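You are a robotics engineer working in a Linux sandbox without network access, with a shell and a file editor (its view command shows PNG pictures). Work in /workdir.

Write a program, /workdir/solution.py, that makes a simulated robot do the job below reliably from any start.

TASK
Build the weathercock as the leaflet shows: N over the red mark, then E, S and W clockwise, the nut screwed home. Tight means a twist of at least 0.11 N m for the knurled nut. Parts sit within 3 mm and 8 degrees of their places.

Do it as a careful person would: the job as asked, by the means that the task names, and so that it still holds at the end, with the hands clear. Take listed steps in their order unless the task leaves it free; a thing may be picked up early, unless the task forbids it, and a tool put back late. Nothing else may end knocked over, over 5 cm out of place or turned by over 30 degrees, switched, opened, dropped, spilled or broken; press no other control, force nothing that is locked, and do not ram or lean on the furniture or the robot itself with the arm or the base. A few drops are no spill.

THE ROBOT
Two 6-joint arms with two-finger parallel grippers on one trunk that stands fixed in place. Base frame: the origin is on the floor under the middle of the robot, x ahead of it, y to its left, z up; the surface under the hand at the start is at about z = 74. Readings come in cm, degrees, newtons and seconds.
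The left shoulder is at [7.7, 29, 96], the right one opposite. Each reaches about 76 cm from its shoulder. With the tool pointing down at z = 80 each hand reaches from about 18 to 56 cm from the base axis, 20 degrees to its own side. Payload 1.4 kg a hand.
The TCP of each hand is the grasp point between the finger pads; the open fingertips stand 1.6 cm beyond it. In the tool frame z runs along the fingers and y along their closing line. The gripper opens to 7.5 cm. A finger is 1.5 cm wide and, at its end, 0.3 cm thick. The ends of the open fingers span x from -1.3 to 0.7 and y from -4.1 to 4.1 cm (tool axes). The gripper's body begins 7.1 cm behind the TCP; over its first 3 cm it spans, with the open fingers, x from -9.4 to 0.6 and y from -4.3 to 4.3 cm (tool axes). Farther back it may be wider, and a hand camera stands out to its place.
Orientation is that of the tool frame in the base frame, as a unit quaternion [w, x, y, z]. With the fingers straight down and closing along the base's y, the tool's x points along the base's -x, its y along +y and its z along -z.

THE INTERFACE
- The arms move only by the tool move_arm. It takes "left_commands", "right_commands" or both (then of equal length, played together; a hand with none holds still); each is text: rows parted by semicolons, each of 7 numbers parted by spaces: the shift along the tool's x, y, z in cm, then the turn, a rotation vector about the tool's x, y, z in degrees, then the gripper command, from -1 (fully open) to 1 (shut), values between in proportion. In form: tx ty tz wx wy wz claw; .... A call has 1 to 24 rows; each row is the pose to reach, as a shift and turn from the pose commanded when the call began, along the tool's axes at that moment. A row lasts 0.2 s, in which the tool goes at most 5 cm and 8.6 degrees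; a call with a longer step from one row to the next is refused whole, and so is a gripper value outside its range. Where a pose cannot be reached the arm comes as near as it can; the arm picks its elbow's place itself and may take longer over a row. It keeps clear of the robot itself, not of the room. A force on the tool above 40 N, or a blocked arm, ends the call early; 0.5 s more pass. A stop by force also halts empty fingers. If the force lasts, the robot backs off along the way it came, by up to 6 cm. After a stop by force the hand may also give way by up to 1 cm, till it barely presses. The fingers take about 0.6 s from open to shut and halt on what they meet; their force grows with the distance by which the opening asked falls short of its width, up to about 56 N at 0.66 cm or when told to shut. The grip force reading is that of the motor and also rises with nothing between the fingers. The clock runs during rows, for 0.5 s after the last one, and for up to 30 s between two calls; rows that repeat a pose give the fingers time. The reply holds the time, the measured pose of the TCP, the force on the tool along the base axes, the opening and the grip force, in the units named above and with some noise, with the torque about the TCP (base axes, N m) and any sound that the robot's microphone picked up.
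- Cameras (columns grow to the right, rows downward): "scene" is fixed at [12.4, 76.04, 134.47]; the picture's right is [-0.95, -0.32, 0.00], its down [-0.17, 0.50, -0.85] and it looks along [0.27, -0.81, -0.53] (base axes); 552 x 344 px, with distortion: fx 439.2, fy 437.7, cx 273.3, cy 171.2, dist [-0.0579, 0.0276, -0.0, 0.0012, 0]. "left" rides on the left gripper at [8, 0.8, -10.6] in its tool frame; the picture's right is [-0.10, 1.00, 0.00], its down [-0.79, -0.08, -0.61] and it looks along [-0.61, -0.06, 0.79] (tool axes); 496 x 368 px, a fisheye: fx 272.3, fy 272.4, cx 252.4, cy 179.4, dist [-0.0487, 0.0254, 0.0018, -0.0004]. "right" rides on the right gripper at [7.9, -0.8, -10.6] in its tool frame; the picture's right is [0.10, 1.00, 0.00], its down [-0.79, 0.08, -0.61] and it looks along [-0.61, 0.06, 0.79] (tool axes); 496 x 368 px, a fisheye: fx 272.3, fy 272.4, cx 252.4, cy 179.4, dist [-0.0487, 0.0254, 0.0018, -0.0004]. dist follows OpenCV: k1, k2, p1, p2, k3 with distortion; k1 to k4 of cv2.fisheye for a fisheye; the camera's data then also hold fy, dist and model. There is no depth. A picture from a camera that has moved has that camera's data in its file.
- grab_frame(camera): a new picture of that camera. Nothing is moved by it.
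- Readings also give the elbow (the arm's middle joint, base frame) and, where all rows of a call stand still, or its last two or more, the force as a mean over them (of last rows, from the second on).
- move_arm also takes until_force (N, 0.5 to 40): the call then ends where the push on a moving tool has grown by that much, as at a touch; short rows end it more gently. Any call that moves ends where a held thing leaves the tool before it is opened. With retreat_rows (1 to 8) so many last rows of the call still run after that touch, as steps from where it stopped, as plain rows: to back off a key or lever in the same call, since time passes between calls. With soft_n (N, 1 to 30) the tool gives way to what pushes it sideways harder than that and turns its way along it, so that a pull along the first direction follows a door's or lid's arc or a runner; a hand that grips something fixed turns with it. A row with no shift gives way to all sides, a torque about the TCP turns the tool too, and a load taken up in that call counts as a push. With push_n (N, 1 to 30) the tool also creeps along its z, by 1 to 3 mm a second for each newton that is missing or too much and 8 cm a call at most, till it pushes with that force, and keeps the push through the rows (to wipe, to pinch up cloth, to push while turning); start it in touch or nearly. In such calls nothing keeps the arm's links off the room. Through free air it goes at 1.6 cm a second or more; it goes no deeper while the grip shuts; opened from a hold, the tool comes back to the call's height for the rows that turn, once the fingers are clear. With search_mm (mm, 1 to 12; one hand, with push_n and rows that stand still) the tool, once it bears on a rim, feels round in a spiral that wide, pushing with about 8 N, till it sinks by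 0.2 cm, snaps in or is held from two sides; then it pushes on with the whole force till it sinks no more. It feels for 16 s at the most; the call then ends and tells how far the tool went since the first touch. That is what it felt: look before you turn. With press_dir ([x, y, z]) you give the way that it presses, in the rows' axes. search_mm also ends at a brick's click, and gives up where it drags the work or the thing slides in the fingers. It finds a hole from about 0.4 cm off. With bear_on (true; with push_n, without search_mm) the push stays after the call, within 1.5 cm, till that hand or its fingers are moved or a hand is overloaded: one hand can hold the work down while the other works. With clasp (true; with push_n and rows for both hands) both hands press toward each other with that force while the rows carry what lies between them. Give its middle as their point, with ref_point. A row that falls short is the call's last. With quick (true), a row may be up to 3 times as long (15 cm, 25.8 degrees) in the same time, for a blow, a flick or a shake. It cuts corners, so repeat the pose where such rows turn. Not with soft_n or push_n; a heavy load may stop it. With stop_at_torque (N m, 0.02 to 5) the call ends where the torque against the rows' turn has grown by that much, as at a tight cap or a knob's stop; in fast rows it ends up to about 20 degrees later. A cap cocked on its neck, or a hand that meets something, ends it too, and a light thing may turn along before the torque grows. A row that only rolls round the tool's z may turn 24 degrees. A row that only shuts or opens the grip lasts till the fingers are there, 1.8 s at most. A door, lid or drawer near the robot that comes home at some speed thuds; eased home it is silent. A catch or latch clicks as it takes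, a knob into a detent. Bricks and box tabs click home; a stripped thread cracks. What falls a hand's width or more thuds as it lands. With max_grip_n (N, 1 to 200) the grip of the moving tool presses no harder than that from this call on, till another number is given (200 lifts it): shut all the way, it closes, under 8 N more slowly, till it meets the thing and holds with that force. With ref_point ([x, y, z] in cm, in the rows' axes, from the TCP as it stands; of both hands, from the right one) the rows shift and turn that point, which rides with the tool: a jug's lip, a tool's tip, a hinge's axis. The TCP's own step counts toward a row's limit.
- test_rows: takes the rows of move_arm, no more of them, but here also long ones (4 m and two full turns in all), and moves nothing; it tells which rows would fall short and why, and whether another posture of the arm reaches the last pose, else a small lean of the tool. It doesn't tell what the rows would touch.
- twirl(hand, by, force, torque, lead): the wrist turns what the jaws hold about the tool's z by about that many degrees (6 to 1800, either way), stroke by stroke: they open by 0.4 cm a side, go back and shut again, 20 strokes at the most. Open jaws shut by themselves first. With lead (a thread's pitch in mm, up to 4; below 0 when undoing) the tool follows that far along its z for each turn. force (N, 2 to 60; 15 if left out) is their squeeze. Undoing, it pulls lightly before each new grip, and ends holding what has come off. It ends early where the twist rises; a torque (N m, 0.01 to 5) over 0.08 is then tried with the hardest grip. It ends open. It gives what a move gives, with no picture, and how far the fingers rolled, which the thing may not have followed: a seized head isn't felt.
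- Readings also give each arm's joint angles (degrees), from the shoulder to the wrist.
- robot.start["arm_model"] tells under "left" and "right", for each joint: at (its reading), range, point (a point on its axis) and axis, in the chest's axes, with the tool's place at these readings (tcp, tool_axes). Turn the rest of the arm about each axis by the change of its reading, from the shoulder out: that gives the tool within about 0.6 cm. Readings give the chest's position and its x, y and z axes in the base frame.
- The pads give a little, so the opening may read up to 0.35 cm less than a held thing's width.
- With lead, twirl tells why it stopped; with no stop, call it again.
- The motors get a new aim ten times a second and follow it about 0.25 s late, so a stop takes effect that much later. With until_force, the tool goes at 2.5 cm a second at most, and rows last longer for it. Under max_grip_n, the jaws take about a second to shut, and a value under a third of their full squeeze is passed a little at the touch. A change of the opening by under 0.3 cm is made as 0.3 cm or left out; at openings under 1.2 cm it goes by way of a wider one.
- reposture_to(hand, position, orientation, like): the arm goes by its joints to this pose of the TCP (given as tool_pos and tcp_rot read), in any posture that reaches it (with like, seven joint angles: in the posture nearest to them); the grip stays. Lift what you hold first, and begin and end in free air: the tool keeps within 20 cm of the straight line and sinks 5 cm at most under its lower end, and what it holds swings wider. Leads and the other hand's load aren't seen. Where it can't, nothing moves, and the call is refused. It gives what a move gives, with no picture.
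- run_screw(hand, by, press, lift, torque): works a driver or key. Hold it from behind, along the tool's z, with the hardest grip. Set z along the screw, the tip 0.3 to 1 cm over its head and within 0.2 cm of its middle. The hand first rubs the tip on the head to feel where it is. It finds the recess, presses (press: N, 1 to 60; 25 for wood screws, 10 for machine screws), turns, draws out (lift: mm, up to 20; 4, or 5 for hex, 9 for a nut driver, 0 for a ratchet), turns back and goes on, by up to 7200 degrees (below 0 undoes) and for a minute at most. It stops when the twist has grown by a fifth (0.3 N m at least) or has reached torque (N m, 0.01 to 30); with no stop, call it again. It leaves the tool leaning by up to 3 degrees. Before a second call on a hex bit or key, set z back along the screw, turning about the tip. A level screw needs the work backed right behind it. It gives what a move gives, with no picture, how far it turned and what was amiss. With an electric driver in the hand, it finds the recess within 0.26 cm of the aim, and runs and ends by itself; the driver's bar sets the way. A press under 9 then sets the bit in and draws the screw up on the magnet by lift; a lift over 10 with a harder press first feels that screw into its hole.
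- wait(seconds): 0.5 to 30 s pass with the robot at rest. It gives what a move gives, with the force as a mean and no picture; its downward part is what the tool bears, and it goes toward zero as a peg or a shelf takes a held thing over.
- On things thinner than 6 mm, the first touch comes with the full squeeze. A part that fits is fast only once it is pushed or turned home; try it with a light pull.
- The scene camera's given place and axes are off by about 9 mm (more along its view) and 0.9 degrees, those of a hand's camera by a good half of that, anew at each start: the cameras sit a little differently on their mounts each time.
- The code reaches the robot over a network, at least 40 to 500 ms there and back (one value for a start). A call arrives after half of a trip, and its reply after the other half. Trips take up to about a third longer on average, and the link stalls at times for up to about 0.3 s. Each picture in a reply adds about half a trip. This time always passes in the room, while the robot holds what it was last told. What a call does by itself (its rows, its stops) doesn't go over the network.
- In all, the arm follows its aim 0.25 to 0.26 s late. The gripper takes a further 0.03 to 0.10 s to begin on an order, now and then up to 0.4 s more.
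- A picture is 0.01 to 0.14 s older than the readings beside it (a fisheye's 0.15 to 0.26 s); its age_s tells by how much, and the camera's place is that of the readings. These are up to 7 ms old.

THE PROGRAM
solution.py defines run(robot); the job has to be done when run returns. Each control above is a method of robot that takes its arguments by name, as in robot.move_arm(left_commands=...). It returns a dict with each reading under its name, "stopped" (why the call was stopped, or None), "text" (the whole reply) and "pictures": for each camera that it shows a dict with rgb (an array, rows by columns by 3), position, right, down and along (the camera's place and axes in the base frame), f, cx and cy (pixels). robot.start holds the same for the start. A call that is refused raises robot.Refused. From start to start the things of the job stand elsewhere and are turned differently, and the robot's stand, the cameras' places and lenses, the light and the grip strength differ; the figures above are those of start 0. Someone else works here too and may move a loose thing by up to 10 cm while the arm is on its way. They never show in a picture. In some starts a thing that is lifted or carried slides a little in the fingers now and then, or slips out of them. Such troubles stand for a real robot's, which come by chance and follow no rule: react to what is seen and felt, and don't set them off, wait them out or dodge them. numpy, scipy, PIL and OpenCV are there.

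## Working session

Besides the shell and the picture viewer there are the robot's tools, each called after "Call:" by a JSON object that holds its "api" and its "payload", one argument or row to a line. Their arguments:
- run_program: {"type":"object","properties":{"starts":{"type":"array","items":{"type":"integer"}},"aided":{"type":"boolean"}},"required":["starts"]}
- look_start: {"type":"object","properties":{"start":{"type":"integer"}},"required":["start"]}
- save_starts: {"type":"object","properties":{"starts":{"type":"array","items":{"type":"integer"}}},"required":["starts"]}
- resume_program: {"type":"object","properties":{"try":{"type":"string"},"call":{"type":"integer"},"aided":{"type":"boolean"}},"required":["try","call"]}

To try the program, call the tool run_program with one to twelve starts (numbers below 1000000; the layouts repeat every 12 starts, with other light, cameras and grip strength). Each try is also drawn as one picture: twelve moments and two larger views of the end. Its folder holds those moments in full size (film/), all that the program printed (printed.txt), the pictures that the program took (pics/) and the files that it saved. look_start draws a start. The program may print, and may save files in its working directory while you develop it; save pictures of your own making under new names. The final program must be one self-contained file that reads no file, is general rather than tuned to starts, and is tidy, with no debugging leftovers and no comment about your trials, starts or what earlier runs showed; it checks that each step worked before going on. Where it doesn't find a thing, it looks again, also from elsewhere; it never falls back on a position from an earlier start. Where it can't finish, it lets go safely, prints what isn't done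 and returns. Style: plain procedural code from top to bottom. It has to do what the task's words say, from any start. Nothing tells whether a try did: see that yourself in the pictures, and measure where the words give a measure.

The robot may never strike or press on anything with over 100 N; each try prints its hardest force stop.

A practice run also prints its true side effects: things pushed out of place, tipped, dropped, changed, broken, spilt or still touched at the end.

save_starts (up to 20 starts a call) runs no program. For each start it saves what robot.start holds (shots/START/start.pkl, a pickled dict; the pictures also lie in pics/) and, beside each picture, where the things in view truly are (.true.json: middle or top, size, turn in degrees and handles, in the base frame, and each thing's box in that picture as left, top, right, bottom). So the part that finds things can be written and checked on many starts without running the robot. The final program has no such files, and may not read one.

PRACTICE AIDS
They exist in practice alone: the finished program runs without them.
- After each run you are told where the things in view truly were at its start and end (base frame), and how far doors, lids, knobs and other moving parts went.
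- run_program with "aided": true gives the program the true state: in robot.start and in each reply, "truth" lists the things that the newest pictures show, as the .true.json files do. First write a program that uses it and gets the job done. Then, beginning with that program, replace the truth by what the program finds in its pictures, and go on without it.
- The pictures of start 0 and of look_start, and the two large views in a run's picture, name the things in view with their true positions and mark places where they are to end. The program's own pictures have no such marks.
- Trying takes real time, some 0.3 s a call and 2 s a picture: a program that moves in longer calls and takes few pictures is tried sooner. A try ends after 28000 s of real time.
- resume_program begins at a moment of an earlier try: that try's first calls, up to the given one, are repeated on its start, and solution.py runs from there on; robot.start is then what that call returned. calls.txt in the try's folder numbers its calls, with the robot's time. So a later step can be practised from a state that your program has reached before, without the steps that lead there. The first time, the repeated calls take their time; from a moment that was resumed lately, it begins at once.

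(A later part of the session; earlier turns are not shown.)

```bash
cd /workdir && cat src/i_finding.py src/j_planning.py src/k_looking.py
```

```text
# ---------------------------------------------------------------- finding things on the table

COLOURS = {"table": ((-0.01, -0.01, 0), (0.05, 0.06, 0.25)), "shadow": ((-0.07, -0.09, -0.6), (0.05, 0.06, 0.4)),
           "black": ((0.12, 0.07, -1.0), (0.05, 0.06, 0.35)), "gold": ((0.3, 0.95, -0.1), (0.12, 0.28, 0.45)),
           "copper": ((0.66, 0.53, -0.8), (0.15, 0.15, 0.5)), "white": ((0.1, 0.12, 0.5), (0.05, 0.06, 0.18)),
           "red": ((1.0, 0.18, -0.5), (0.2, 0.12, 0.3)), "wood": ((0.21, 0.33, 0.3), (0.07, 0.08, 0.3))}
LAYERS = np.array([0.3, 0.8, 1.4, 2.1, 3.0, 4.2, 6.0, 8.0])
CELL = 3 * MAP_STEP
UNDERSIDES = {"base": (0, 0, -1), "top": (0, 0, 1), "back": (0, -1, 0), "front": (0, 1, 0), "end": (-1, 0, 0)}
PARTS = ["large ball", "hub", "N", "E", "S", "W", "small ball", "ring", "arrow", "nut", "cockerel"]
ROUND = ("large ball", "small ball", "ring", "nut")


def rest_pose(name, underside):
    """How a thing lies on the table with that side down, its middle over the origin."""
    shape = SHAPES[name]
    faces = ConvexHull(shape["corners"]).equations
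    face = max(faces, key=lambda face: face[:3] @ UNDERSIDES[underside] / -(face[:3] @ shape["middle"] + face[3]))
    pose = np.eye(4)
    pose[:3, :3] = Rotation.align_vectors([(0, 0, -1)], [face[:3]])[0].as_matrix()
    pose[:3, 3] = *-carry(pose, shape["middle"])[:2], TABLE - face[3]
    return pose


def materials_of(view, colours):
    """For an array of a view's colours how likely each material is, judged against the colour of the table."""
    if "usual" not in view:
        spots = map_points(np.dstack(np.meshgrid(np.arange(100, 1020, 8), np.arange(80, 520, 8))))
        pixels = project(view, spots)
        shown = in_picture(view, pixels) & (sample(clear_pixels(view), pixels) > 0)
        view["usual"] = np.median(sample(view["image"], pixels)[shown], 0) if shown.sum() > 200 else (115, 125, 140)
    tint = np.log((colours + 12) / np.add(view["usual"], 12)) @ np.array([(1, -1, 0), (0, 1, -1), (0, 1, 0)]).T
    odds = np.stack([(1 + (((tint - mean) / spread) ** 2).sum(-1) / 6) ** -5 for mean, spread in COLOURS.values()], -1)
    return (odds / (odds.sum(-1, keepdims=True) + 0.001)).astype(np.float32)


def material_cells(views):
    """How surely each cell above the table holds each material: bare table speaks against it, other things less so."""
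    places, votes = map_points(np.dstack(np.meshgrid(*(np.arange(1, size, 3) for size in MAP_SIZE)))), 0
    for view in views:
        likely, layers = materials_of(view, cv2.GaussianBlur(view["image"], (0, 0), 0.6)), []
        near = (30 / length(places - view["camera"][:3, 3])).astype(np.float32) ** 3
        for height in LAYERS:
            pixels, good = (grid[1::3, 1::3] for grid in map_pixels(view, TABLE + height))
            layers.append(sample(likely, pixels) * (good * near)[..., None])
        votes = votes + np.array(layers)
    total = votes.sum(3, keepdims=True)
    against = 0.75 * votes[..., :2].sum(3, keepdims=True) + 0.25 * total + 0.05
    return votes / (against + 0.75 * votes)


def rub_out(cells, thing):
    """Takes a thing that is known out of the cells."""
    layer, row, column = np.nonzero(cells[..., 2:].max(3) > 0.15)
    points = map_points(np.c_[column, row] * 3 + 1) + np.outer(LAYERS[layer], (0, 0, 1))
    points = carry(inverse(place_of(thing)), points)
    near = np.flatnonzero(length(points - thing["shape"]["middle"]) < thing["shape"]["radius"] + 1)
    near = near[outside(thing["shape"], points[near]) < 0.5]
    cells[layer[near], row[near], column[near]] = 0


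def probes(name, rest):
    """Points in and just outside a resting thing, each with its layer, its material's number and its weight."""
    shape = SHAPES[name]
    corners = carry(rest, shape["corners"])
    layers = chance.choice(np.flatnonzero(LAYERS < corners[:, 2].max() - TABLE + 1), 12000)
    points = np.c_[chance.uniform(corners.min(0)[:2] - 1.5, corners.max(0)[:2] + 1.5, (12000, 2)), TABLE + LAYERS[layers]]
    beyond = np.maximum.reduceat(shape["planes"][:, :3] @ carry(inverse(rest), points).T + shape["planes"][:, 3:], shape["first"])
    chosen, weights, kinds = [], [], []
    for kind in sorted(set(shape["material"]) & set(COLOURS)):
        own = beyond[shape["material"] == kind].min(0)
        for group, weight in ((own < 0.05, 1), ((beyond.min(0) > 0.4) & (own < 1.2), -0.7)):
            members = np.flatnonzero(group)[:120]
            chosen += list(members)
            weights += [weight / len(members) for _ in members]
            kinds += [list(COLOURS).index(kind)] * len(members)
    return points[chosen, :2], layers[chosen], np.array(kinds), np.array(weights) / len(set(kinds))


def likely_poses(name, undersides, cells, count=4):
    """The poses on the table in which a thing best explains the cells, with their scores."""
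    found = []
    for underside in undersides:
        rest = rest_pose(name, underside)
        points, layers, kinds, weights = probes(name, rest)
        inner = np.flatnonzero((weights > 0) & (kinds == np.bincount(kinds[weights > 0]).argmax()))
        anchor = inner[length(points[inner]).argmin()]
        seeds = np.argwhere(cells[layers[anchor], :, :, kinds[anchor]] > 0.35)
        seeds = seeds[::1 + len(seeds) // 2500]
        yaws = range(-30, 31, 3) if name == "leaflet" else [0] if name in ROUND and underside == "base" else range(0, 360, 6)
        for yaw in yaws:
            spots = seeds[:, None] + np.rint((points - points[anchor]) @ turn("z", yaw)[:2, :2].T / CELL).astype(int)
            rows, columns = np.clip(spots, 0, np.subtract(cells.shape[1:3], 1)).transpose(2, 0, 1)
            scores = cells[layers, rows, columns, kinds] @ weights
            for k in np.argsort(-scores)[:40]:
                found.append((scores[k], shift(*map_points(seeds[k, ::-1] * 3 + 1, 0)) @ turn("z", yaw)
                              @ shift(*-points[anchor]) @ rest))
    best = []
    for score, pose in sorted(found, key=lambda item: -item[0])[:600]:
        if len(best) < count and all(max(np.divide(gap_between(pose, other), (1.5, 25))) > 1 for _, other in best):
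            best.append((score, pose))
    return best


def share_seen(view, points, scene):
    """The share of points that a view shows with nothing in front."""
    eye = view["camera"][:3, 3]
    return np.mean(in_picture(view, project(view, points), 15) & (first_hits(scene, eye, points)[0] > 0.99))


def sample_points(thing):
    points = skin(thing["shape"])
    return carry(place_of(thing), points[::1 + len(points) // 25])


def best_views(thing, views, count=8):
    others, points = [other for other in things.values() if other["name"] != thing["name"]], sample_points(thing)
    return sorted(views, key=lambda view: length(view["camera"][:3, 3] - points.mean(0))
                  / (0.01 + share_seen(view, points, scene_of(view, others))))[:count]


def on_table(thing, shifts=0.5, yaw=6.0):
    """Lets a fit move the thing as it might lie on the table."""
    return loosen(thing, (shifts, shifts, 0.03), np.r_[[0.8 / thing["shape"]["radius"]] * 2, yaw])


def likeness(thing, views):
    """How well the pictures show the thing's brightest material just where it should be, from -1 to 1."""
    kind = next(kind for kind in ("red", "gold", "copper", "white", "wood") if kind in thing["shape"]["material"])
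    others = [other for other in things.values() if other["name"] != thing["name"]]
    corners = np.vstack([piece for piece, made in zip(thing["shape"]["pieces"], thing["shape"]["material"]) if made == kind])
    expected, seen = [], []
    for view in views:
        eye, pose = view["camera"][:3, 3], thing_pose(thing, view["stances"])
        box = project(view, carry(pose, corners))
        step = max(1, np.ptp(box, axis=0).max() / 50)
        pixels = np.dstack(np.meshgrid(*(np.arange(low - 3 * step, high + 3 * step, step) for low, high in zip(box.min(0), box.max(0)))))
        ends = carry(view["camera"], to_rays(view["lens"], pixels).reshape(-1, 3) * length(carry(pose, corners.mean(0)) - eye))
        own, made = first_hits([(thing["shape"], pose)], eye, ends)
        other, other_made = first_hits(scene_of(view, others), eye, ends)
        valid = in_picture(view, pixels).ravel() & (other > np.minimum(own, 1.05)) & ((other_made != kind) | (own < other))
        expected.append(cv2.GaussianBlur((made == kind).reshape(pixels.shape[:2]).astype(float), (0, 0), 0.6).ravel()[valid])
        seen.append(materials_of(view, sample(view["image"], pixels))[..., list(COLOURS).index(kind)].ravel()[valid])
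    expected, seen = np.concatenate(expected), np.concatenate(seen)
    return np.corrcoef(expected, seen + 0.02 * chance.normal(size=len(seen)))[0, 1] if expected.sum() > 10 else 0.0


def is_lost(thing):
    return place_of(thing)[2, 3] < 0


def lose(name):
    """Notes that a thing's place is not known."""
    things[name] = new_thing(name, shift(0, 0, -1000))


def worth(thing, views):
    """How well a thing that was just fitted to the views suits them."""
    return thing["support"] + 2 * likeness(thing, views)


def find(names, undersides, cells, views):
    """Finds those of some things of like build that are lost, the surest first."""
    names, found = [name for name in names if is_lost(things[name])], []
    for name in names:
        for score, pose in likely_poses(name, undersides, cells, 2 + 2 * len(names) + len(undersides) // 2):
            thing = on_table(new_thing(name, pose), 0.3 + SHAPES[name]["radius"] / 15)
            chosen = best_views(thing, views)
            fit([thing], chosen, things.values(), (24, 12, 6, 3) if name == "leaflet" else (8, 4, 3), play=False)
            found.append((score + worth(thing, chosen), thing))
    for score, thing in sorted(found, key=lambda item: -item[0]):
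        middles = [carry(other["pose"], other["pivot"]) for other in [thing] + [things[name] for name in names]]
        if is_lost(things[thing["name"]]) and length(np.array(middles[1:]) - middles[0]).min() > 1.5 and score > 1.2:
            things[thing["name"]] = thing
            rub_out(cells, thing)
            say("found", thing["name"], middles[0], "%.2f" % score, truth_all(thing["name"]))  # DBG


def survey(views):
    """Makes sure of the things that are known, and looks for the others."""
    cells = material_cells(views)
    for name, thing in list(things.items()):
        if not is_lost(thing) and not thing["on"]:
            chosen = best_views(thing, views)
            fit([on_table(thing, 0.2, 3)], chosen, things.values(), play=False)
            say("known", name, "%.2f" % worth(thing, chosen))  # DBG
            if worth(thing, chosen) < 1.2:
                lose(name)
    for thing in things.values():
        rub_out(cells, thing)
    for name in ("foot", "leaflet", "rack", "hub", "arrow", "cockerel", "large ball", "small ball"):
        find([name], ["base"], cells, views)
    find(LETTERS, ["back", "front", "base"], cells, views)
    for name in ("nut", "ring"):
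        find([name], ["base"], cells, views)


# ---------------------------------------------------------------- planning grasps

SEATS = {"large ball": 2.4, "hub": 7.0, "small ball": 10.0, "ring": 13.2, "arrow": 14.0, "nut": 17.3, "cockerel": 17.75}
BEARINGS = {"N": 180, "E": 90, "S": 0, "W": -90, "arrow": -70, "cockerel": -70}
SPINDLE, PEG, LIFT, ABOVE, BACK_OFF = 19.6, 1.6, 4.0, 2.0, 5.0
ROD, BREAST = (3.0, 0, 0.8), (0, 0, 5.2)
# Where on the fingers a thing may be held, as x and z of the tool, and what that costs.
PINCHES = [(-0.1, 0.2, 0), (0.05, 0.7, 0.2), (0.15, 1.05, 0.8), (0.35, 1.33, 3.0), (-0.1, 1.3, 3.0)]
UPRIGHT, ENDWISE = [turn("x", 90), turn("x", -90)], [turn("z", 90), turn("z", -90)]
known_grasps = {}


def spins(step, end=360):
    return [turn("z", angle) for angle in range(0, end, step)]


# For each part: the points to hold it by, the closing lines there, its width, and what that costs.
ARM_HOLDS = [((2.2, 0, 0.8), UPRIGHT, 0.5, 0.5), (ROD, UPRIGHT, 0.5, 1), ((4.0, 0, 0.8), UPRIGHT, 0.5, 2.5),
             ((0, 0, 0.8), spins(180), 1.6, 0), ((0, 0, 0), UPRIGHT, 3.2, 0), (ROD, spins(180), 0.5, 4),
             ((0, 0, -0.8), ENDWISE, 1.0, 3)] + [((0, side * y, z), ENDWISE, 1.6, 5) for side in (-1, 1)
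                                                for y, z in ((0.45, 0.1), (0.76, 0.8), (0.45, 1.5))]
HOLDS = {"large ball": [((0, 0, 2.3), spins(360), 5.2, 0)], "small ball": [((0, 0, 1.6), spins(360), 3.6, 0)],
         "ring": [((0, 0, 0.53), spins(360), 2.4, 0)], "nut": [((0, 0, 0.7), spins(360), 2.8, 0)],
         "hub": [((0, 0, 2.4), spins(10, 90), 2.6, 0)],
         "arrow": [((0, 0, 1.2), spins(15), 2.4, 0), ((0, 0, 2.1), spins(30), 2.4, 4)],
         "cockerel": [((0, 0, 1.1), spins(30), 3.2, 1), (BREAST, spins(180), 1.0, 0)],
         **dict.fromkeys(LETTERS, ARM_HOLDS)}


def grasps_of(name):
    """The ways to hold a part: the tool's pose in its frame, the point held, the width there and the cost."""
    if name not in known_grasps:
        points, known_grasps[name] = skin(SHAPES[name]), []
        for point, axes, width, cost in HOLDS[name]:
            for axis, angle, (x, z, extra) in itertools.product(axes, range(0, 360, 2 if name in ROUND else 4), PINCHES):
                pose = shift(*point) @ axis @ turn("y", angle) @ shift(-x, 0, -z)
                if (outside(gripper(width + 0.5), carry(inverse(pose), points)).min() > 0.14
                        and outside(gripper(width + 1.0), carry(shift(0, 0, 2) @ inverse(pose), points)).min() > 0.14):
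                    known_grasps[name].append({"pose": pose, "point": point, "width": width, "cost": cost + extra})
    return known_grasps[name]


def symmetries(name):
    """The turns about its axis that leave a part as it is."""
    return spins(10 if name in ROUND else 90 if name == "hub" else 360)


def seats_of(name):
    """The poses in which a part is built in, and what each costs."""
    foot = things["foot"]["pose"]
    if name in LETTERS:
        hub = place_of(things["hub"]) if things["hub"]["on"] else foot @ shift(0, 0, SEATS["hub"])
        sockets = [hub @ spin @ shift(SOCKET_OUT, 0, 1.6) for spin in symmetries("hub")]
        return [(max(sockets, key=lambda socket: socket[:3, 0] @ (foot @ turn("z", BEARINGS[name]))[:3, 0]), 0)]
    seat = foot @ shift(0, 0, SEATS[name]) @ turn("z", BEARINGS.get(name, 0))
    if name in BEARINGS:
        return [(seat @ spin, 30 * (k > 0)) for k, spin in enumerate(spins(30))]
    return [(seat @ spin, 0) for spin in symmetries(name)]


def entry_height(name):
    """How far above its seat a part begins to go on."""
    return PEG if name in LETTERS else SPINDLE - SEATS[name]


def free_spots(name):
    """The emptiest spot in each of some patches of the table near the robot."""
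    others = [sample_points(thing) for thing in things.values() if thing["name"] != name and not thing["hand"]]
    others = np.vstack(others + [carry(things["foot"]["pose"], lathe((10, 0)))])
    spots = []
    for x, y in itertools.product((28, 38), (-28, -14, 0, 14, 28)):
        patch = np.array(list(itertools.product(np.arange(x, x + 10, 1.5), np.arange(y - 6, y + 7, 1.5))))
        room = length(patch[:, None] - others[:, :2]).min(1)
        spots.append((room.max(), patch[room.argmax()]))
    return [spot for room, spot in sorted(spots, key=lambda item: abs(item[1][1]) / 4 - min(item[0], 12))[:7]]


def start_stations(thing):
    """The pose of a lying part, and those into which the shutting fingers would turn it if they came askew."""
    name, pose = thing["name"], thing["pose"]
    stations = [{"kind": "start", "group": "start", "pose": pose @ spin, "cost": 0} for spin in symmetries(name)]
    if name in LETTERS and abs(pose[2, 1]) > 0.9:
        point, skews, cost = ROD, (25, 40, 50, 60), 0.12
    elif name == "cockerel" and pose[2, 2] > 0.9:
        point, skews, cost = BREAST, (12, 20, 28, 36, 44), 0.5
    else:
        return stations
    return stations + [{"kind": "skew", "group": "start", "pose": about(carry(pose, point), turn("z", side * skew)) @ pose,
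                        "point": point, "cost": 3 + cost * skew} for skew in skews for side in (-1, 1)]


def rest_stations(name):
    """Poses in which a part may be put down for a new grasp; those that look the same form a group."""
    stations, period = [], 360 // len(symmetries(name))
    for underside, cost in ({"back": 0, "front": 0, "end": 2} if name in LETTERS else {"base": 0}).items():
        rest = rest_pose(name, underside)
        stations += [{"kind": "rest", "group": (underside, k, yaw % period * (name not in ROUND)), "cost": cost,
                      "pose": shift(*spot) @ turn("z", yaw) @ rest}
                     for k, spot in enumerate(free_spots(name)) for yaw in range(0, 360, 18)]
    return stations


def opening_for(grasp, kind):
    """How wide the fingers open round a part."""
    spare = {"skew": 3.0 if grasp["point"] == ROD else 6.0, "seat": 1.0}.get(kind, 1.4)
    return min(WIDEST, grasp["width"] + spare)


def rise_from(name, kind):
    return entry_height(name) + ABOVE if kind == "seat" else LIFT


def reach_costs(hand, name, stations, grasps):
    """For each station and grasp what the arm's posture costs there and above; endless where it cannot be had."""
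    tools, points = np.array([grasp["pose"] for grasp in grasps]), np.array([grasp["point"] for grasp in grasps])
    corners = np.vstack([PALM_SHAPE["corners"], *finger_pieces(2.5)[:2]])
    grace = np.array([grasp.get("grace", 0) for grasp in grasps])
    costs = np.full((len(stations), len(grasps)), np.inf)
    for row, station in zip(costs, stations):
        upward = station["pose"][2] @ tools
        allowed = (upward[:, 2] < 0.1) & ((abs(upward[:, 1]) < 0.3) | (station["kind"] == "seat"))
        allowed &= (points == station.get("point", points)).all(1)
        allowed[allowed] = (upward[allowed, :3] @ corners.T).min(1) + upward[allowed, 3] > TABLE + 0.08 - grace[allowed]
        poses = station["pose"] @ tools[allowed]
        ends = np.array([poses, shift(0, 0, rise_from(name, station["kind"])) @ poses, poses @ shift(0, 0, -BACK_OFF)])
        readings = rough_readings(hand, ends)
        room, stretch = joint_room(hand, readings).min(0), np.maximum(0, STRAIGHT + 32 - readings[..., 2].min(0))
        needed = {"rest": 8, "seat": 5}.get(station["kind"], 1.5) - 10 * grace[allowed]
        row[allowed] = np.where(room > needed, 12 / np.maximum(room, 1) + (stretch / 4) ** 2, np.inf)
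        row += station["cost"]
    return costs + [5 + grasp["cost"] / 2 for grasp in grasps]


def room_at(hand, thing, station, grasp, obstacles):
    """The least clearance while the open hand comes to a station or leaves it, and while it lifts or lowers the part."""
    name, kind, pose = thing["name"], station["kind"], station["pose"] @ grasp["pose"]
    gap, rise = opening_for(grasp, kind), rise_from(name, kind)
    itself = [(thing["shape"], thing["pose"] if kind == "skew" else station["pose"])]
    steps = [(pose @ shift(0, 0, -back), gap, itself) for back in (0, 1.5, 3, BACK_OFF)]
    steps += [(shift(0, 0, height) @ pose, grasp["width"], []) for height in np.linspace(rise, 1.5, math.ceil(rise / 2))]
    grace = grasp.get("grace", 0)
    least = 3 * height_of(gripper(gap), pose) - 0.15 + 3 * grace
    if kind in ("rest", "skew"):
        least = min(least, separation([(thing["shape"], station["pose"])], obstacles) - (0.2 if kind == "skew" else 1.5))
    for step, gap, more in steps:
        q = rough_readings(hand, step)
        if least < 0.1 or joint_room(hand, q) < 1:
            return -1.0
        least = min(least, clearance(hand, q, obstacles + more, gap, floor=False) + grace)
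    return least


def cheapest_chain(thing, stations, obstacles, most):
    """Searches the graph of stations and grasps, testing for room only along the ways that look best."""
    grasps = grasps_of(thing["name"])
    if thing["hand"]:
        grasps = grasps + [{**thing["grasp"], "pose": inverse(thing["pose"]), "grace": 0.35}]
    costs = np.array([reach_costs(hand, thing["name"], stations, grasps) for hand in HANDS])
    if thing["hand"]:
        costs[1 - HANDS.index(thing["hand"]), :, -1] = np.inf
    hands, at, held = np.nonzero(costs < np.inf)
    weights, tested = costs[hands, at, held], np.zeros(len(at), bool)
    groups = list(dict.fromkeys(["start", "goal"] + [station["group"] for station in stations]))
    members = [len(stations) + groups.index(station["group"]) for station in stations]
    first_hold = len(stations) + len(groups)
    holds, size = first_hold + hands * len(grasps) + held, first_hold + 2 * len(grasps)
    start = first_hold + (HANDS.index(thing["hand"]) + 1) * len(grasps) - 1 if thing["hand"] else len(stations)
    goal = len(stations) + 1
    for _ in range(300):
        graph = sparse.csr_matrix((np.r_[weights, np.full(len(stations), 0.001)],
                                   (np.r_[at, :len(stations)], np.r_[holds, members])), (size, size))
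        (come, go), (before, _) = sparse.csgraph.dijkstra(graph, False, [start, goal], True)
        if come[goal] > most:
            return None
        nodes = [goal]
        while nodes[0] != start:
            nodes.insert(0, before[nodes[0]])
        chosen = [k for a, b in zip(nodes, nodes[1:]) for k in np.flatnonzero((at == min(a, b)) & (holds == max(a, b)))]
        if tested[chosen].all():
            return [(HANDS[hands[k]], grasps[held[k]], stations[at[k]]) for k in chosen]
        through = weights + np.minimum(come[at] + go[holds], come[holds] + go[at])
        for k in chosen:
            rivals = np.flatnonzero(~tested & (at == at[k]) & (through < come[goal] + 6))
            for rival in [] if tested[k] else [k, *rivals[np.argsort(through[rivals])[:15]]]:
                if not tested[rival]:
                    room = room_at(HANDS[hands[rival]], thing, stations[at[rival]], grasps[held[rival]], obstacles)
                    weights[rival] += max(0, 0.4 / room - 0.8) if room >= 0.1 else 1e4
                    tested[rival] = True
                    if room >= 0.3:
                        break
    return None


def plan(thing, aside=False, built=()):
    """The grasps that bring a part to its seat, or only aside, as a list of (hand, grasp, station), or None.

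    The parts named in built are taken to be in their seats.
    """
    name = thing["name"]
    obstacles = [(other["shape"], seats_of(key)[0][0] if key in built else place_of(other))
                 for key, other in things.items() if key != name] + [(TRUNK, np.eye(4))]
    starts = [] if thing["hand"] else start_stations(thing)
    if aside:
        return cheapest_chain(thing, starts + [{**rest, "group": "goal"} for rest in rest_stations(name)], obstacles, 100)
    seats = [{"kind": "seat", "group": "goal", "pose": seat, "cost": cost} for seat, cost in seats_of(name)]
    return (cheapest_chain(thing, starts + seats, obstacles, 15 if thing["hand"] else 21)
            or cheapest_chain(thing, starts + seats + rest_stations(name), obstacles, 100))


# ---------------------------------------------------------------- looking closely

def viewpoints(hand, target, distances):
    """Tool poses all round a point that have it in the picture, well clear of the fingers."""
    cameras = [tool_pose(target, azimuth, tilt, roll) @ shift(0, 0, -distance) @ turn("x", -14) @ inverse(arms[hand]["mount"])
               for azimuth in range(0, 360, 20) for tilt in (12, 30, 45, 60, 72) for roll in range(0, 360, 45)
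               for distance in distances]
    return np.array(cameras)


def observe(hand, points, eyes=(), shun=(), distances=(16, 20, 25, 32)):
    """Takes the hand's camera to where it shows the points well, from another side than the eyes.

    The arm keeps away from the shapes in shun as well.
    """
    target, held = points.mean(0), held_by(hand)
    poses = viewpoints(hand, target, distances)
    readings = rough_readings(hand, poses)
    rays = (poses @ arms[hand]["mount"])[:, :3, 3] - target
    costs = length(rays) + abs(readings - arms[hand]["q"]).max(1) / 15
    for eye in eyes:
        costs *= 1 + 1.5 * (unit(rays) @ unit(eye - target)) ** 2
    obstacles, found = obstacles_for(hand) + list(shun), []
    scene = robot_pieces({OTHER[hand]: arms[OTHER[hand]]["stance"]}) + [
        (thing["shape"], place_of(thing)) for thing in things.values() if thing["hand"] != hand]
    for k in np.argsort(costs):
        if len(found) > 40 or found and costs[k] > min(found)[0]:
            break
        if joint_room(hand, readings[k]) > 4 and clearance(
                hand, readings[k], obstacles, load=held and (held["shape"], held["pose"])) > MARGIN + 0.5:
            shown = np.mean(first_hits(scene, target + rays[k], points)[0] > 1 - 0.4 / length(rays[k]))
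            found.append((costs[k] / (0.25 + shown), k))
    if not found:
        raise Failed("the %s camera finds no place to look from" % hand)
    travel(hand, readings[min(found)[1]])
```

```bash
cd /workdir && cat src/l_handling.py src/m_nut.py src/n_main.py
```

```text
# ---------------------------------------------------------------- picking up and putting down

def tool_for(thing, pose):
    """The tool's pose that gives a held thing that pose."""
    return pose @ inverse(thing["pose"])


def gap_suits(hand, grasp):
    return max(0.25, grasp["width"] - 0.5) < arms[hand]["gap"] < grasp["width"] + 0.3


def pick_up(thing, hand, grasp, station):
    """Looks at the thing closely on the way in, takes it, lifts it and looks how it sits in the fingers."""
    arm, name = arms[hand], thing["name"]
    relative = inverse(thing["pose"]) @ station["pose"] @ grasp["pose"]
    arm["opening"] = opening_for(grasp, station["kind"])
    views = []
    for back in (BACK_OFF, 2.0):
        pose = thing["pose"] @ relative @ shift(0, 0, -back)
        if views:
            glide(hand, pose)
        else:
            travel(hand, readings_for(hand, pose))
        learn_bias(hand, 0.5)
        views.append(look(hand))
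        before = thing["pose"]
        fit([on_table(thing, 0.2, 3)], views, things.values())
        say("seen", back, moved(thing, before), "like %.2f" % likeness(thing, views[-1:]), truth(name))  # DBG
        if worth(thing, views[-1:]) < 0.9:
            lose(name)
            raise Failed("the %s is not where it was" % name)
        if max(np.divide(gap_between(thing["pose"], before), (1.0, 10))) > 1:
            return
    pose = thing["pose"] @ relative
    glide(hand, pose, 3.0)
    settle(hand, pose, 0.12)
    off = untwist(inverse(pose) @ tool(hand))  # DBG
    grip(hand, 0.0)
    say("off", off, "gap", arm["gap"], grasp["width"], untwist(inverse(pose) @ tool(hand))[:3])  # DBG
    if not gap_suits(hand, grasp):
        grip(hand, opening_for(grasp, station["kind"]))
        raise Failed("the fingers did not get the %s as planned" % name)
    held = inverse(tool(hand)) @ pose @ inverse(grasp["pose"])
    thing.update(hand=hand, grasp=grasp, pose=shift(0, -carry(held, grasp["point"])[1], 0) @ held)
    glide(hand, shift(0, 0, LIFT) @ tool(hand))
    learn_bias(hand)
    refit_held(thing, [look(hand)], 0.4 if station["kind"] == "skew" else 0.15)


def in_hand(thing, slide):
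    """Lets a fit move a held thing as it might slide between the pads."""
    thing["pivot"] = np.array(thing["grasp"]["point"], float)
    return loosen(thing, (slide, 0.04, slide), (1.5, 15 * slide, 1.5))


def refit_held(thing, views, slide=0.15, more=()):
    befores = [other["pose"] for other in [thing, *more]]  # DBG
    fit([in_hand(thing, slide), *more], views, things.values(), (12, 6, 3), play=len(views) > 1)
    say("in hand", arms[thing["hand"]]["gap"], *[moved(*pair) for pair in zip([thing, *more], befores)], "like %.2f" % likeness(thing, views), truth(thing["name"]))  # DBG
    if not gap_suits(thing["hand"], thing["grasp"]) or thing["support"] < 0.3:
        raise Failed("the %s has slipped" % thing["name"])


def lower(thing, goal, speed=4.0):
    """Lowers a held thing to a pose in short steps and presses lightly; it stops where the thing hangs."""
    above, aim, press = place_of(thing)[2, 3] - goal[2, 3], np.inf, 0.1
    while 0.12 < above < aim + 0.9 and press < 1:
        aim = max(above - 1.5, 0) - press
        glide(thing["hand"], tool_for(thing, shift(0, 0, aim) @ goal), speed)
        press += 0.35 * (above < 1.5)
        above = place_of(thing)[2, 3] - goal[2, 3]
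    say("lower", place_of(thing)[:3, 3] - goal[:3, 3], "%.1f" % gap_between(place_of(thing), goal)[1], arms[thing["hand"]]["reply"][thing["hand"] + "_contact_force"])  # DBG


def let_go(thing, kind):
    hand = thing["hand"]
    thing.update(pose=place_of(thing), hand=None, pivot=thing["shape"]["middle"])
    grip(hand, opening_for(thing["grasp"], kind))
    arms[hand]["bias"] = np.zeros(6)
    glide(hand, tool(hand) @ shift(0, 0, -BACK_OFF), 4.0)


def put_down(thing, hand, grasp, station):
    rest = station["pose"]
    travel(hand, readings_for(hand, tool_for(thing, shift(0, 0, LIFT) @ rest)))
    refit_held(thing, [look(hand)])
    spare = max(0.0, 0.1 - height_of(gripper(arms[hand]["gap"]), tool_for(thing, rest)))
    glide(hand, tool_for(thing, shift(0, 0, 1.0) @ rest))
    learn_bias(hand, 0.6)
    lower(thing, shift(0, 0, spare) @ rest, 2.0)
    let_go(thing, "rest")
    thing["pose"] = rest
    views = [look(hand)]
    fit([on_table(thing, 0.3, 4)], views, things.values(), (12, 6, 3), play=False)
    say("lies", moved(thing, rest), "like %.2f" % likeness(thing, views), truth(thing["name"]))  # DBG
    if worth(thing, views) < 0.9:
        lose(thing["name"])
        raise Failed("the %s does not lie as it was put" % thing["name"])


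# ---------------------------------------------------------------- building in

def weathercock(slide=0.12):
    """Lets a fit move what is built so far: the foot on the table, and the hub and the arrow round the spindle."""
    parts = [loosen(things["foot"], slide, (0, 0, 0.7))]
    for name, swing in (("hub", 1.5), ("arrow", 4.0)):
        if things[name]["on"]:
            things[name]["pivot"] = np.zeros(3)
            parts.append(loosen(things[name], 0.02, (0, 0, swing)))
    return parts


def both_views():
    return [look(hand) for hand in HANDS]


def seat_of(thing, height=0.0):
    """The pose of a part at a height over the seat that it is being brought to."""
    return shift(0, 0, height) @ place_of(things[thing["base"]]) @ thing["seat"]


def nose_of(thing):
    """The point of a part that goes on first."""
    return np.array([0, 0, -PEG * (thing["name"] in LETTERS)])


def off_seat(thing):
    return carry(place_of(thing), nose_of(thing)) - carry(seat_of(thing), nose_of(thing))


def sight(thing):
    """Takes the held part's and the weathercock's places from both cameras."""
    refit_held(thing, both_views(), more=weathercock())
    if things["foot"]["support"] < 0.4:
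        raise Failed("the foot is not where it was")


def ease_in(thing, height):
    """Nudges a part that hangs toward its seat's axis; tells whether it got down to the height."""
    for _ in range(3):
        if off_seat(thing)[2] < height:
            break
        move = np.r_[-1.2 * off_seat(thing)[:2], -0.2, miss_of(place_of(thing), seat_of(thing))[3:] * (0.5, 0.5, 1)]
        nudge(thing["hand"], carry(place_of(thing), nose_of(thing)), move)
        say("eased", off_seat(thing) - (0, 0, height))  # DBG
    return off_seat(thing)[2] < height


def enter(thing):
    """Sets a part onto the spindle's tip or into its socket's mouth, aiming off by what earlier goes missed."""
    hand, rise, lean = thing["hand"], entry_height(thing["name"]), np.zeros(3)
    for _ in range(10):
        for heights in ((ABOVE, 1.3, 0.6), [-1.0]):
            descend(hand, shift(*-lean) @ tool_for(thing, seat_of(thing, rise)), carry(thing["pose"], nose_of(thing)), heights)
            say("over", off_seat(thing) - (0, 0, rise))  # DBG
        sight(thing)
        say("entered", off_seat(thing) - (0, 0, rise))  # DBG
        lean[:2] += 0.4 * off_seat(thing)[:2]
        if ease_in(thing, rise - 0.65):
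            return
        glide(hand, shift(0, 0, 1.0) @ tool(hand))
    raise Failed("the %s does not go on" % thing["name"])


def slide_home(thing):
    for _ in range(6):
        lower(thing, seat_of(thing))
        sight(thing)
        say("down", off_seat(thing))  # DBG
        if off_seat(thing)[2] < 0.28:
            return
        if not ease_in(thing, off_seat(thing)[2] - 0.25):
            glide(thing["hand"], tool_for(thing, seat_of(thing, off_seat(thing)[2] + 0.3)))
    raise Failed("the %s does not go down" % thing["name"])


def insert(thing, hand, grasp, station):
    """Builds a held part in, with the other hand's camera watching from the side."""
    name, rise = thing["name"], entry_height(thing["name"])
    thing["base"] = "hub" if name in LETTERS else "foot"
    thing["seat"] = inverse(place_of(things[thing["base"]])) @ station["pose"]
    travel(hand, readings_for(hand, tool_for(thing, seat_of(thing, rise + ABOVE))))
    mouth = lathe(*[(0.7, z - 0.8 * (name not in LETTERS)) for z in (0.1, 0.8, 1.5)], sides=8)
    shun = [(shape, shift(0, 0, -share * (rise + ABOVE)) @ pose)
            for shape, pose in robot_pieces({hand: arms[hand]["stance"]}) for share in (0, 0.5, 1)]
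    observe(OTHER[hand], carry(seat_of(thing, rise), nose_of(thing) + mouth),
            [carry(tool(hand), arms[hand]["mount"][:3, 3])], shun)
    sight(thing)
    enter(thing)
    slide_home(thing)
    let_go(thing, "seat")
    thing.update(pose=thing["seat"], on=thing["base"])
    views, parts = both_views(), [part for part in weathercock() if part is not thing]
    fit([loosen(thing, (0.04, 0.04, 0.3), (1, 1, 3))] + parts, views, things.values())
    say("seated", moved(thing, thing["seat"]), "like %.2f" % likeness(thing, views), truth(name))  # DBG
    if worth(thing, views) < 0.9 or thing["pose"][2, 3] - thing["seat"][2, 3] > 0.3:
        lose(name)
        raise Failed("the %s does not sit in its place" % name)
    park(OTHER[hand])


# ---------------------------------------------------------------- screwing the nut home

NUT_HOME, NUT_OPENING, NUT_SQUEEZE, NUT_TWIST = 16.55, 4.6, 22, 0.18


def nut_tool(azimuth):
    """The tool's pose with its pads on the nut. It leans, because it cannot reach over the spindle upright."""
    return tool_pose(carry(place_of(things["nut"]), (0, 0, 0.65)), azimuth, 55) @ shift(-0.05, 0, -0.7)


def widest_stroke(hand):
    """The azimuths, clockwise, of the widest arc that the hand can make round the nut."""
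    obstacles = [(thing["shape"], place_of(thing)) for thing in things.values()]

    def is_free(azimuth):
        q = rough_readings(hand, nut_tool(azimuth))
        return joint_room(hand, q) > 14 and clearance(hand, q, obstacles, NUT_OPENING) > 0.4

    return max([list(run) for free, run in itertools.groupby(range(150, -151, -10), is_free) if free] + [[]], key=len)


def swing(hand, azimuth):
    """Swings the hand round the nut; gives the twist that it reads there, against a clockwise turn."""
    start = heading(tool(hand)[:3, 2])
    shares = eased(2 + math.ceil(abs(azimuth - start) / 8))
    follow(hand, [readings_for(hand, nut_tool(start + (azimuth - start) * share)) for share in shares])
    return arms[hand]["reply"][hand + "_torque"][2]


def follow_nut(views):
    """Fits the weathercock to the views; gives the nut's height over the table."""
    nut = things["nut"]
    fit([loosen(nut, (0.01, 0.01, 0.1), 0)] + weathercock(), views, things.values())
    say("nut", "%.2f s%.2f" % (nut["pose"][2, 3], nut["support"]), truth("nut"), truth("foot"))  # DBG
    if nut["support"] < 0.4:
        raise Failed("the nut is not where it was")
    return nut["pose"][2, 3]


def turn_nut(hand, arc, idle):
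    """One stroke, step by step, which ends where the nut is tight; gives the twist that held there, else 0.

    Idle holds, for each step, the twists read while nothing resisted; these come from the joints' friction.
    """
    settle(hand, nut_tool(arc[0]), 0.2)
    if not 2.3 < grip(hand, 0.0, NUT_SQUEEZE) < 3.0:
        raise Failed("the fingers missed the nut")
    held = 0.0
    for azimuth in arc[1:]:
        read_twist, usual = swing(hand, azimuth), np.median(idle[azimuth])
        link.setdefault("tw", []).append(round(100 * (read_twist - usual)))  # DBG
        if read_twist - usual > NUT_TWIST:
            held = np.mean([link["robot"].wait(seconds=0.5)[hand + "_torque"][2] for _ in range(3)]) - usual
            if held > NUT_TWIST:
                break
        else:
            idle[azimuth].append(read_twist)
    say("stroke", link.pop("tw"), held)  # DBG
    grip(hand, NUT_OPENING)
    return held * (held > NUT_TWIST)


def screw_home():
    """Turns the nut till it is seen at the end of its thread and is felt to be tight."""
    hand, arc = max(((hand, widest_stroke(hand)) for hand in HANDS), key=lambda item: len(item[1]))
    if len(arc) < 5:
        raise Failed("no hand can swing round the nut")
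    middle = arc[len(arc) // 2]
    park(OTHER[hand])
    arms[hand]["opening"] = NUT_OPENING
    travel(hand, readings_for(hand, nut_tool(middle) @ shift(0, 0, -BACK_OFF)))
    follow_nut([look(hand)])
    glide(hand, nut_tool(middle), 3.0)
    swing(hand, arc[0])
    idle = {azimuth: [swing(hand, azimuth)] for azimuth in arc[1:]}
    heights, held = [], 0.0
    while True:
        views = [look(hand)]
        swing(hand, arc[0])
        learn_bias(hand, 0.5)
        heights.append(follow_nut(views + [look(hand)]))
        if held and heights[-1] < NUT_HOME + 0.2:
            break
        if len(heights) > 5 and heights[-6] - heights[-1] < 0.03:
            raise Failed("the nut jams or does not get tight")
        held = turn_nut(hand, arc, idle)
    swing(hand, middle)
    glide(hand, tool(hand) @ shift(0, 0, -BACK_OFF), 4.0)
    things["nut"]["tight"] = True
    print("The nut is home; it held a twist of %.2f N m." % held)


# ---------------------------------------------------------------- the job

def withdraw(hand):
    """Takes the hand straight up and back from where it has worked, as far as that is clear."""
    thing, obstacles = held_by(hand), obstacles_for(hand)
    if thing and "seat" in thing and length(off_seat(thing)[:2]) < 1.0:
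        moves = [(0, max(0.0, entry_height(thing["name"]) + ABOVE - off_seat(thing)[2]))]
    else:
        moves = [(0, 4)] if thing else [(4, 0), (0, 4), (0, 4)]
    for back, up in moves:
        q = rough_readings(hand, shift(0, 0, up) @ tool(hand) @ shift(0, 0, -back))
        room = clearance(hand, arms[hand]["q"], obstacles)
        if joint_room(hand, q) > 3 and clearance(hand, q, obstacles) > min(1.0, room - 0.3):
            glide(hand, shift(0, 0, up) @ tool(hand) @ shift(0, 0, -back), 4.0)


def search():
    """Looks over the table for whatever is lost or has moved, from new places each time."""
    for scatter in (6, 12, 18):
        survey(look_round(scatter))
        if not any(is_lost(things[name]) for name in ["foot"] + PARTS):
            return
    raise Failed("not found: " + ", ".join(name for name in ["foot"] + PARTS if is_lost(things[name])))


def recover():
    """After a failed step: puts down what is still held, takes the hands away and finds out where everything is."""
    for hand in HANDS:
        thing = held_by(hand)
        if thing and not gap_suits(hand, thing["grasp"]):
            lose(thing["name"])
        withdraw(hand)
        if held_by(hand):
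            move_aside(thing)
    for hand in HANDS:
        park(hand)
    search()


def move_aside(thing):
    """Takes a part to a free spot on the table; tells whether there was a way to."""
    for _ in range(4):
        steps = plan(thing, aside=True)
        say("aside", thing["name"], steps and " > ".join(describe(*step) for step in steps))  # DBG
        if steps is None:
            return False
        if thing["hand"]:
            put_down(thing, *steps[0])
            return True
        pick_up(thing, *steps[0])
    return False


def loose_near(thing, reach):
    """The other loose parts within reach of a thing, the nearest first."""
    points = sample_points(thing)[:, :2]
    apart = {name: length(sample_points(things[name])[:, None, :2] - points).min() for name in PARTS
             if not things[name]["on"] and name != thing["name"]}
    return [things[name] for name in sorted(apart, key=apart.get) if apart[name] < reach]


def clear_site(name):
    """Before a part is built in, moves away later parts near the foot that could not be got at afterwards."""
    for thing in loose_near(things["foot"], 12):
        if PARTS.index(thing["name"]) > PARTS.index(name) and not thing.get("reachable"):
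            thing["reachable"] = bool(plan(thing, built=PARTS[:PARTS.index(thing["name"])])) or move_aside(thing)


def build_in(name):
    """Brings a part to its seat, by way of the table wherever it needs another grasp."""
    for _ in range(14):
        thing = things[name]
        if thing["on"]:
            return
        steps = plan(thing)
        say(name, steps and " > ".join(describe(*step) for step in steps))  # DBG
        if steps is None:
            if thing["hand"] or not any(move_aside(other) for other in loose_near(thing, 15)):
                break
        elif not thing["hand"]:
            pick_up(thing, *steps[0])
        elif steps[0][2]["kind"] == "seat":
            insert(thing, *steps[0])
        else:
            put_down(thing, *steps[0])
        checkpoint(name)  # DBG
    raise Failed("no way to bring the %s to its place" % name)


def to_do():
    """The steps of the leaflet that are still open."""
    steps = [name for name in PARTS if not things[name]["on"]]
    if not things["nut"].get("tight"):
        steps.insert(len(steps) - ("cockerel" in steps), "screwing")
    return steps


def build():
    troubled = False
    for _ in range(12):
        try:
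            if troubled:
                recover()
            while to_do():
                step = to_do()[0]
                if step == "screwing":
                    screw_home()
                    checkpoint(step)  # DBG
                    continue
                if step != PARTS[0]:
                    clear_site(step)
                build_in(step)
            return
        except Failed as trouble:
            print("Trouble: %s." % trouble)
            checkpoint("trouble")  # DBG
            if link.get("halt"): return  # DBG
            troubled = True


def run(robot):
    connect(robot)
    learn_cameras(robot.start)
    for name in ["foot", "leaflet", "rack"] + PARTS:
        lose(name)
    try:
        views = look_round()
        calibrate(views)
        survey(views)
        if any(is_lost(thing) for thing in things.values()):
            search()
        checkpoint("surveyed")  # DBG
        build()
        for hand in HANDS:
            park(hand)
    except Failed as trouble:
        print("Trouble: %s." % trouble)
    print("Not done: %s." % ", ".join(to_do()) if to_do() else "The weathercock is built.")
```

```bash
cd /workdir && cat dev_base.py d_full.py d_a.py t26.py t16.py
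```

```text
import pickle, time, os
np.set_printoptions(precision=2,suppress=True,linewidth=200)
VIEWS=[]; LOG=[]
class Spy:
    def __init__(s,r): s.r=r; s.start=r.start; s.Refused=r.Refused; s.truth=r.start.get('truth'); s.n=0; s.all={}
    def __getattr__(s,k):
        def f(**kw):
            rep=getattr(s.r,k)(**kw); s.n+=1
            if rep.get('truth'): s.truth=rep['truth']; s.all.update({t['name']:t for t in s.truth})
            LOG.append(dict(n=s.n,call=k,kw=kw,reply={a:b for a,b in rep.items() if a!='pictures'},aims={h:arms[h].get('aim') for h in HANDS}))
            if rep.get('stopped') or any('out of reach' in x for x in rep): print('!! call',s.n,rep.get('stopped'),[(x,rep[x]) for x in rep if 'out of reach' in x])
            return rep
        return f
_look=look
def look(hand):
    v=_look(hand); v['n']=link['robot'].n; v['truth']=LOG[-1]['reply'].get('truth'); v['things']={n:(place_of(t) if t['on'] else t['pose'],t['hand']) for n,t in things.items()}; VIEWS.append(v); return v
def save():
    pickle.dump(([{k:x for k,x in v.items() if k not in('image',)} for v in VIEWS],arms),open('views.pkl','wb')); pickle.dump(LOG,open('log.pkl','wb'))
def load_cal(path):
    V,A=pickle.load(open(path,'rb'))
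    for h in HANDS:
        for k in ('stand','offset','flex','slack','mount'): arms[h][k]=A[h][k]
        take_stance(h,np.zeros(6))
    for v in V: v['image']=v['rgb'].astype(np.float32)
    return V
def load_start(s):
    import glob
    V=load_cal((glob.glob(f'/workdir/runs/010_start{s}/views.pkl')+glob.glob(f'/workdir/runs/011_start{s}/views.pkl'))[0])
    things.update({n:new_thing(n,T) for n,T in pickle.load(open(f'/workdir/v/found{s}.pkl','rb')).items()}); return V
def start_number(): return int(os.getcwd().split('start')[-1].split('_')[0])
def checkpoint(label):
    n=link['robot'].n+link.get('base',0); print('CHECKPOINT',label,n,flush=True)
    pickle.dump((n,arms,{k:{a:b for a,b in t.items() if a!='shape'} for k,t in things.items()}),open(f'cp_{n}.pkl','wb'))
def restore(path):
    n,A,T=pickle.load(open(path,'rb')); link['base']=n
    for h in HANDS: arms[h].update(A[h])
    things.clear(); things.update({k:{'on':None,**t,'shape':SHAPES[k]} for k,t in T.items()})
def describe(h,g,st):
    T=st['pose']@g['pose']; z=T[:3,2]; q=rough_readings(h,T)
    return '%s %s%s t%.0f az%.0f%s p%.1f c%.1f r%.0f'%(h[0],st['kind'],('(%s %.0f,%.0f)'%(st['group'][0],*st['pose'][:2,3])) if st['kind']=='rest' else '%.0f'%st['cost'] if st['cost'] else '',angle_between(z,(0,0,-1)),heading(z),'^' if T[2,0]>.1 else '',g['point'][0] or g['point'][2],g['cost'],joint_room(h,q))
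def say(*a): print('  [%d]'%(link['robot'].n+link.get('base',0)),*[' '.join(str(y) for y in x) if isinstance(x,tuple) else x for x in a if x is not None],flush=True)
def moved(t,before):
    return '%s %s s%.2f/%d'%(carry(t['pose'],t['pivot'])-carry(before,t['pivot']),untwist(t['pose']@inverse(before))[3:].round(1),t['support'],t['showed'])
def do_old(name):
    t=things[name]
    while not t['on']:
        steps=plan(t); print(name,steps and ' > '.join(describe(*x) for x in steps),flush=True)
        if not t['hand']: pick_up(t,*steps[0])
        elif steps[0][2]['kind']=='seat': insert(t,*steps[0])
        else: put_down(t,*steps[0])
        checkpoint(name)
def resume(robot,path): link['robot']=Spy(robot); restore('/workdir/runs/'+path+'.pkl')

LONG_NAMES={'large ball':'large copper ball','hub':'compass hub','N':'north arm','E':'east arm','S':'south arm','W':'west arm','small ball':'small copper ball','ring':'bearing ring','arrow':'wind arrow','cockerel':'copper cockerel','nut':'knurled nut','foot':'weathercock foot'}
def _short(t): return t and 'T%s y%.0f t%.0f'%(t['centre'],t['yaw'],t['tilt'])
def truth(name): return _short(next((t for t in link['robot'].truth or [] if t['name']==LONG_NAMES.get(name,name)),None))
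def truth_all(name): return _short(link['robot'].all.get(LONG_NAMES.get(name,name)))
main=run
def run(robot):
    link['halt']=True
    try: main(Spy(robot))
    finally: save(); print('cpu %.0f'%time.process_time(),'.'*1500)
def err(hand,pose): return (tool(hand)[:3,3]-pose[:3,3])
def run(robot):
    robot=Spy(robot); connect(robot); learn_cameras(robot.start)
    s=start_number(); P=pickle.load(open('/workdir/v/postures.pkl','rb'))
    global LEAST_STEP
    L0=LEAST_STEP.copy(); res=[]
    things['unknown']=new_thing('unknown',shift(0,0,TABLE))
    things['unknown']['shape']=make_shape(white=[block((17,100),(-70,70),(0,5.5)),block((50,62),(-8,20),(0,19.7)),plate(70,(69,0),(88,27),(100,0))])
    for k in range(2):
        name,hand,q=P[(2*s+k)%len(P)]
        q=q.copy()
        for sw in (0,-15,-30,-45,-60,-75):
            qq=q+(sw,0,0,0,0,0); pose=shift(0,0,5)@true_chain(hand,qq)[6]; qq=readings_for(hand,pose)
            if clearance(hand,qq,obstacles_for(hand)[:2])>3.5 and joint_room(hand,qq)>4: break
        else: print('skip'); continue
        travel(hand,readings_for(hand,shift(0,0,2)@pose)); base=pose
        for rep in range(3):
            for m in 'AHBC':
                pose=shift(*chance.uniform(-.15,.15,2),0)@base; t0=LOG[-1]['reply']['time']; n0=robot.n
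                if m in 'AH':
                    LEAST_STEP=L0*(1 if m=='A' else .5)
                    descend(hand,pose,np.zeros(3),(2.0,1.2,0.6,0.25)); e1=err(hand,pose); descend(hand,pose,np.zeros(3),[0.0])
                else:
                    for h in (1.6,.9,.5,.25):
                        glide(hand,shift(0,0,h)@pose,3.0)
                        if h>.4: learn_bias(hand,.5)
                    if m=='B':
                        for _ in range(5):
                            miss=miss_of(tool(hand),shift(0,0,.25)@pose)
                            if length(miss[:2])<.04: break
                            nudge(hand,tool(hand)[:3,3],miss*(1,1,0,.3,.3,.3)-(0,0,.02,0,0,0))
                        e1=err(hand,pose); nudge(hand,tool(hand)[:3,3],miss_of(tool(hand),pose)*(1,1,1,0,0,0))
                    else: e1=err(hand,pose); glide(hand,pose,3.0)
                res.append((name,hand,m,e1,err(hand,pose),gap_between(tool(hand),pose)[1],robot.n-n0,LOG[-1]['reply']['time']-t0))
        park(hand)
    pickle.dump(res,open('res.pkl','wb'))
from dbg import *
def restore(path):
    n,A,T=pickle.load(open('runs/'+path+'.pkl','rb'))
    for h in HANDS: arms[h].update(A[h])
    things.clear(); things.update({k:{'on':None,**t,'shape':SHAPES[k]} for k,t in T.items()})
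if __name__=='__main__':
  restore('028_start10/cp_898')
  L=pickle.load(open('runs/028_start10/log.pkl','rb'))
  for e in L:
    if e['n'] in (902,903):
        base=chain('left',e['aims']['left'])[6]
        for row in e['kw']['left_commands'].split(';'):
            r=np.array(row.split(),float); q=joints_of('left',base@twist(r[:6]))-arms['left']['bias']
            c=things['cockerel']; T=true_chain('left',q)[6]
            print(e['n'],q.round(0),T[:3,3],'%.2f'%clearance('left',q,[(c['shape'],c['pose'])],2.4,floor=False),end=' | ' if 0 else '\n')
  print(c['pose'][:3,3],arms['left']['bias'], arms['left']['flex'])
from dbg import *
import sys
V=load(f'runs/{sys.argv[1]}/views.pkl'); name=sys.argv[2]; idx=eval(sys.argv[3]); half=float(sys.argv[4]) if len(sys.argv)>4 else 7
off=eval(sys.argv[5]) if len(sys.argv)>5 else (0,0,0)
idx=[i if i<0 else next(k for k,v in enumerate(V) if v['n']>=i) for i in idx]
shots(V,idx,name,half=half,size=620,cols=min(3,len(idx)),names=[name]+sys.argv[6:],offset=off)
```

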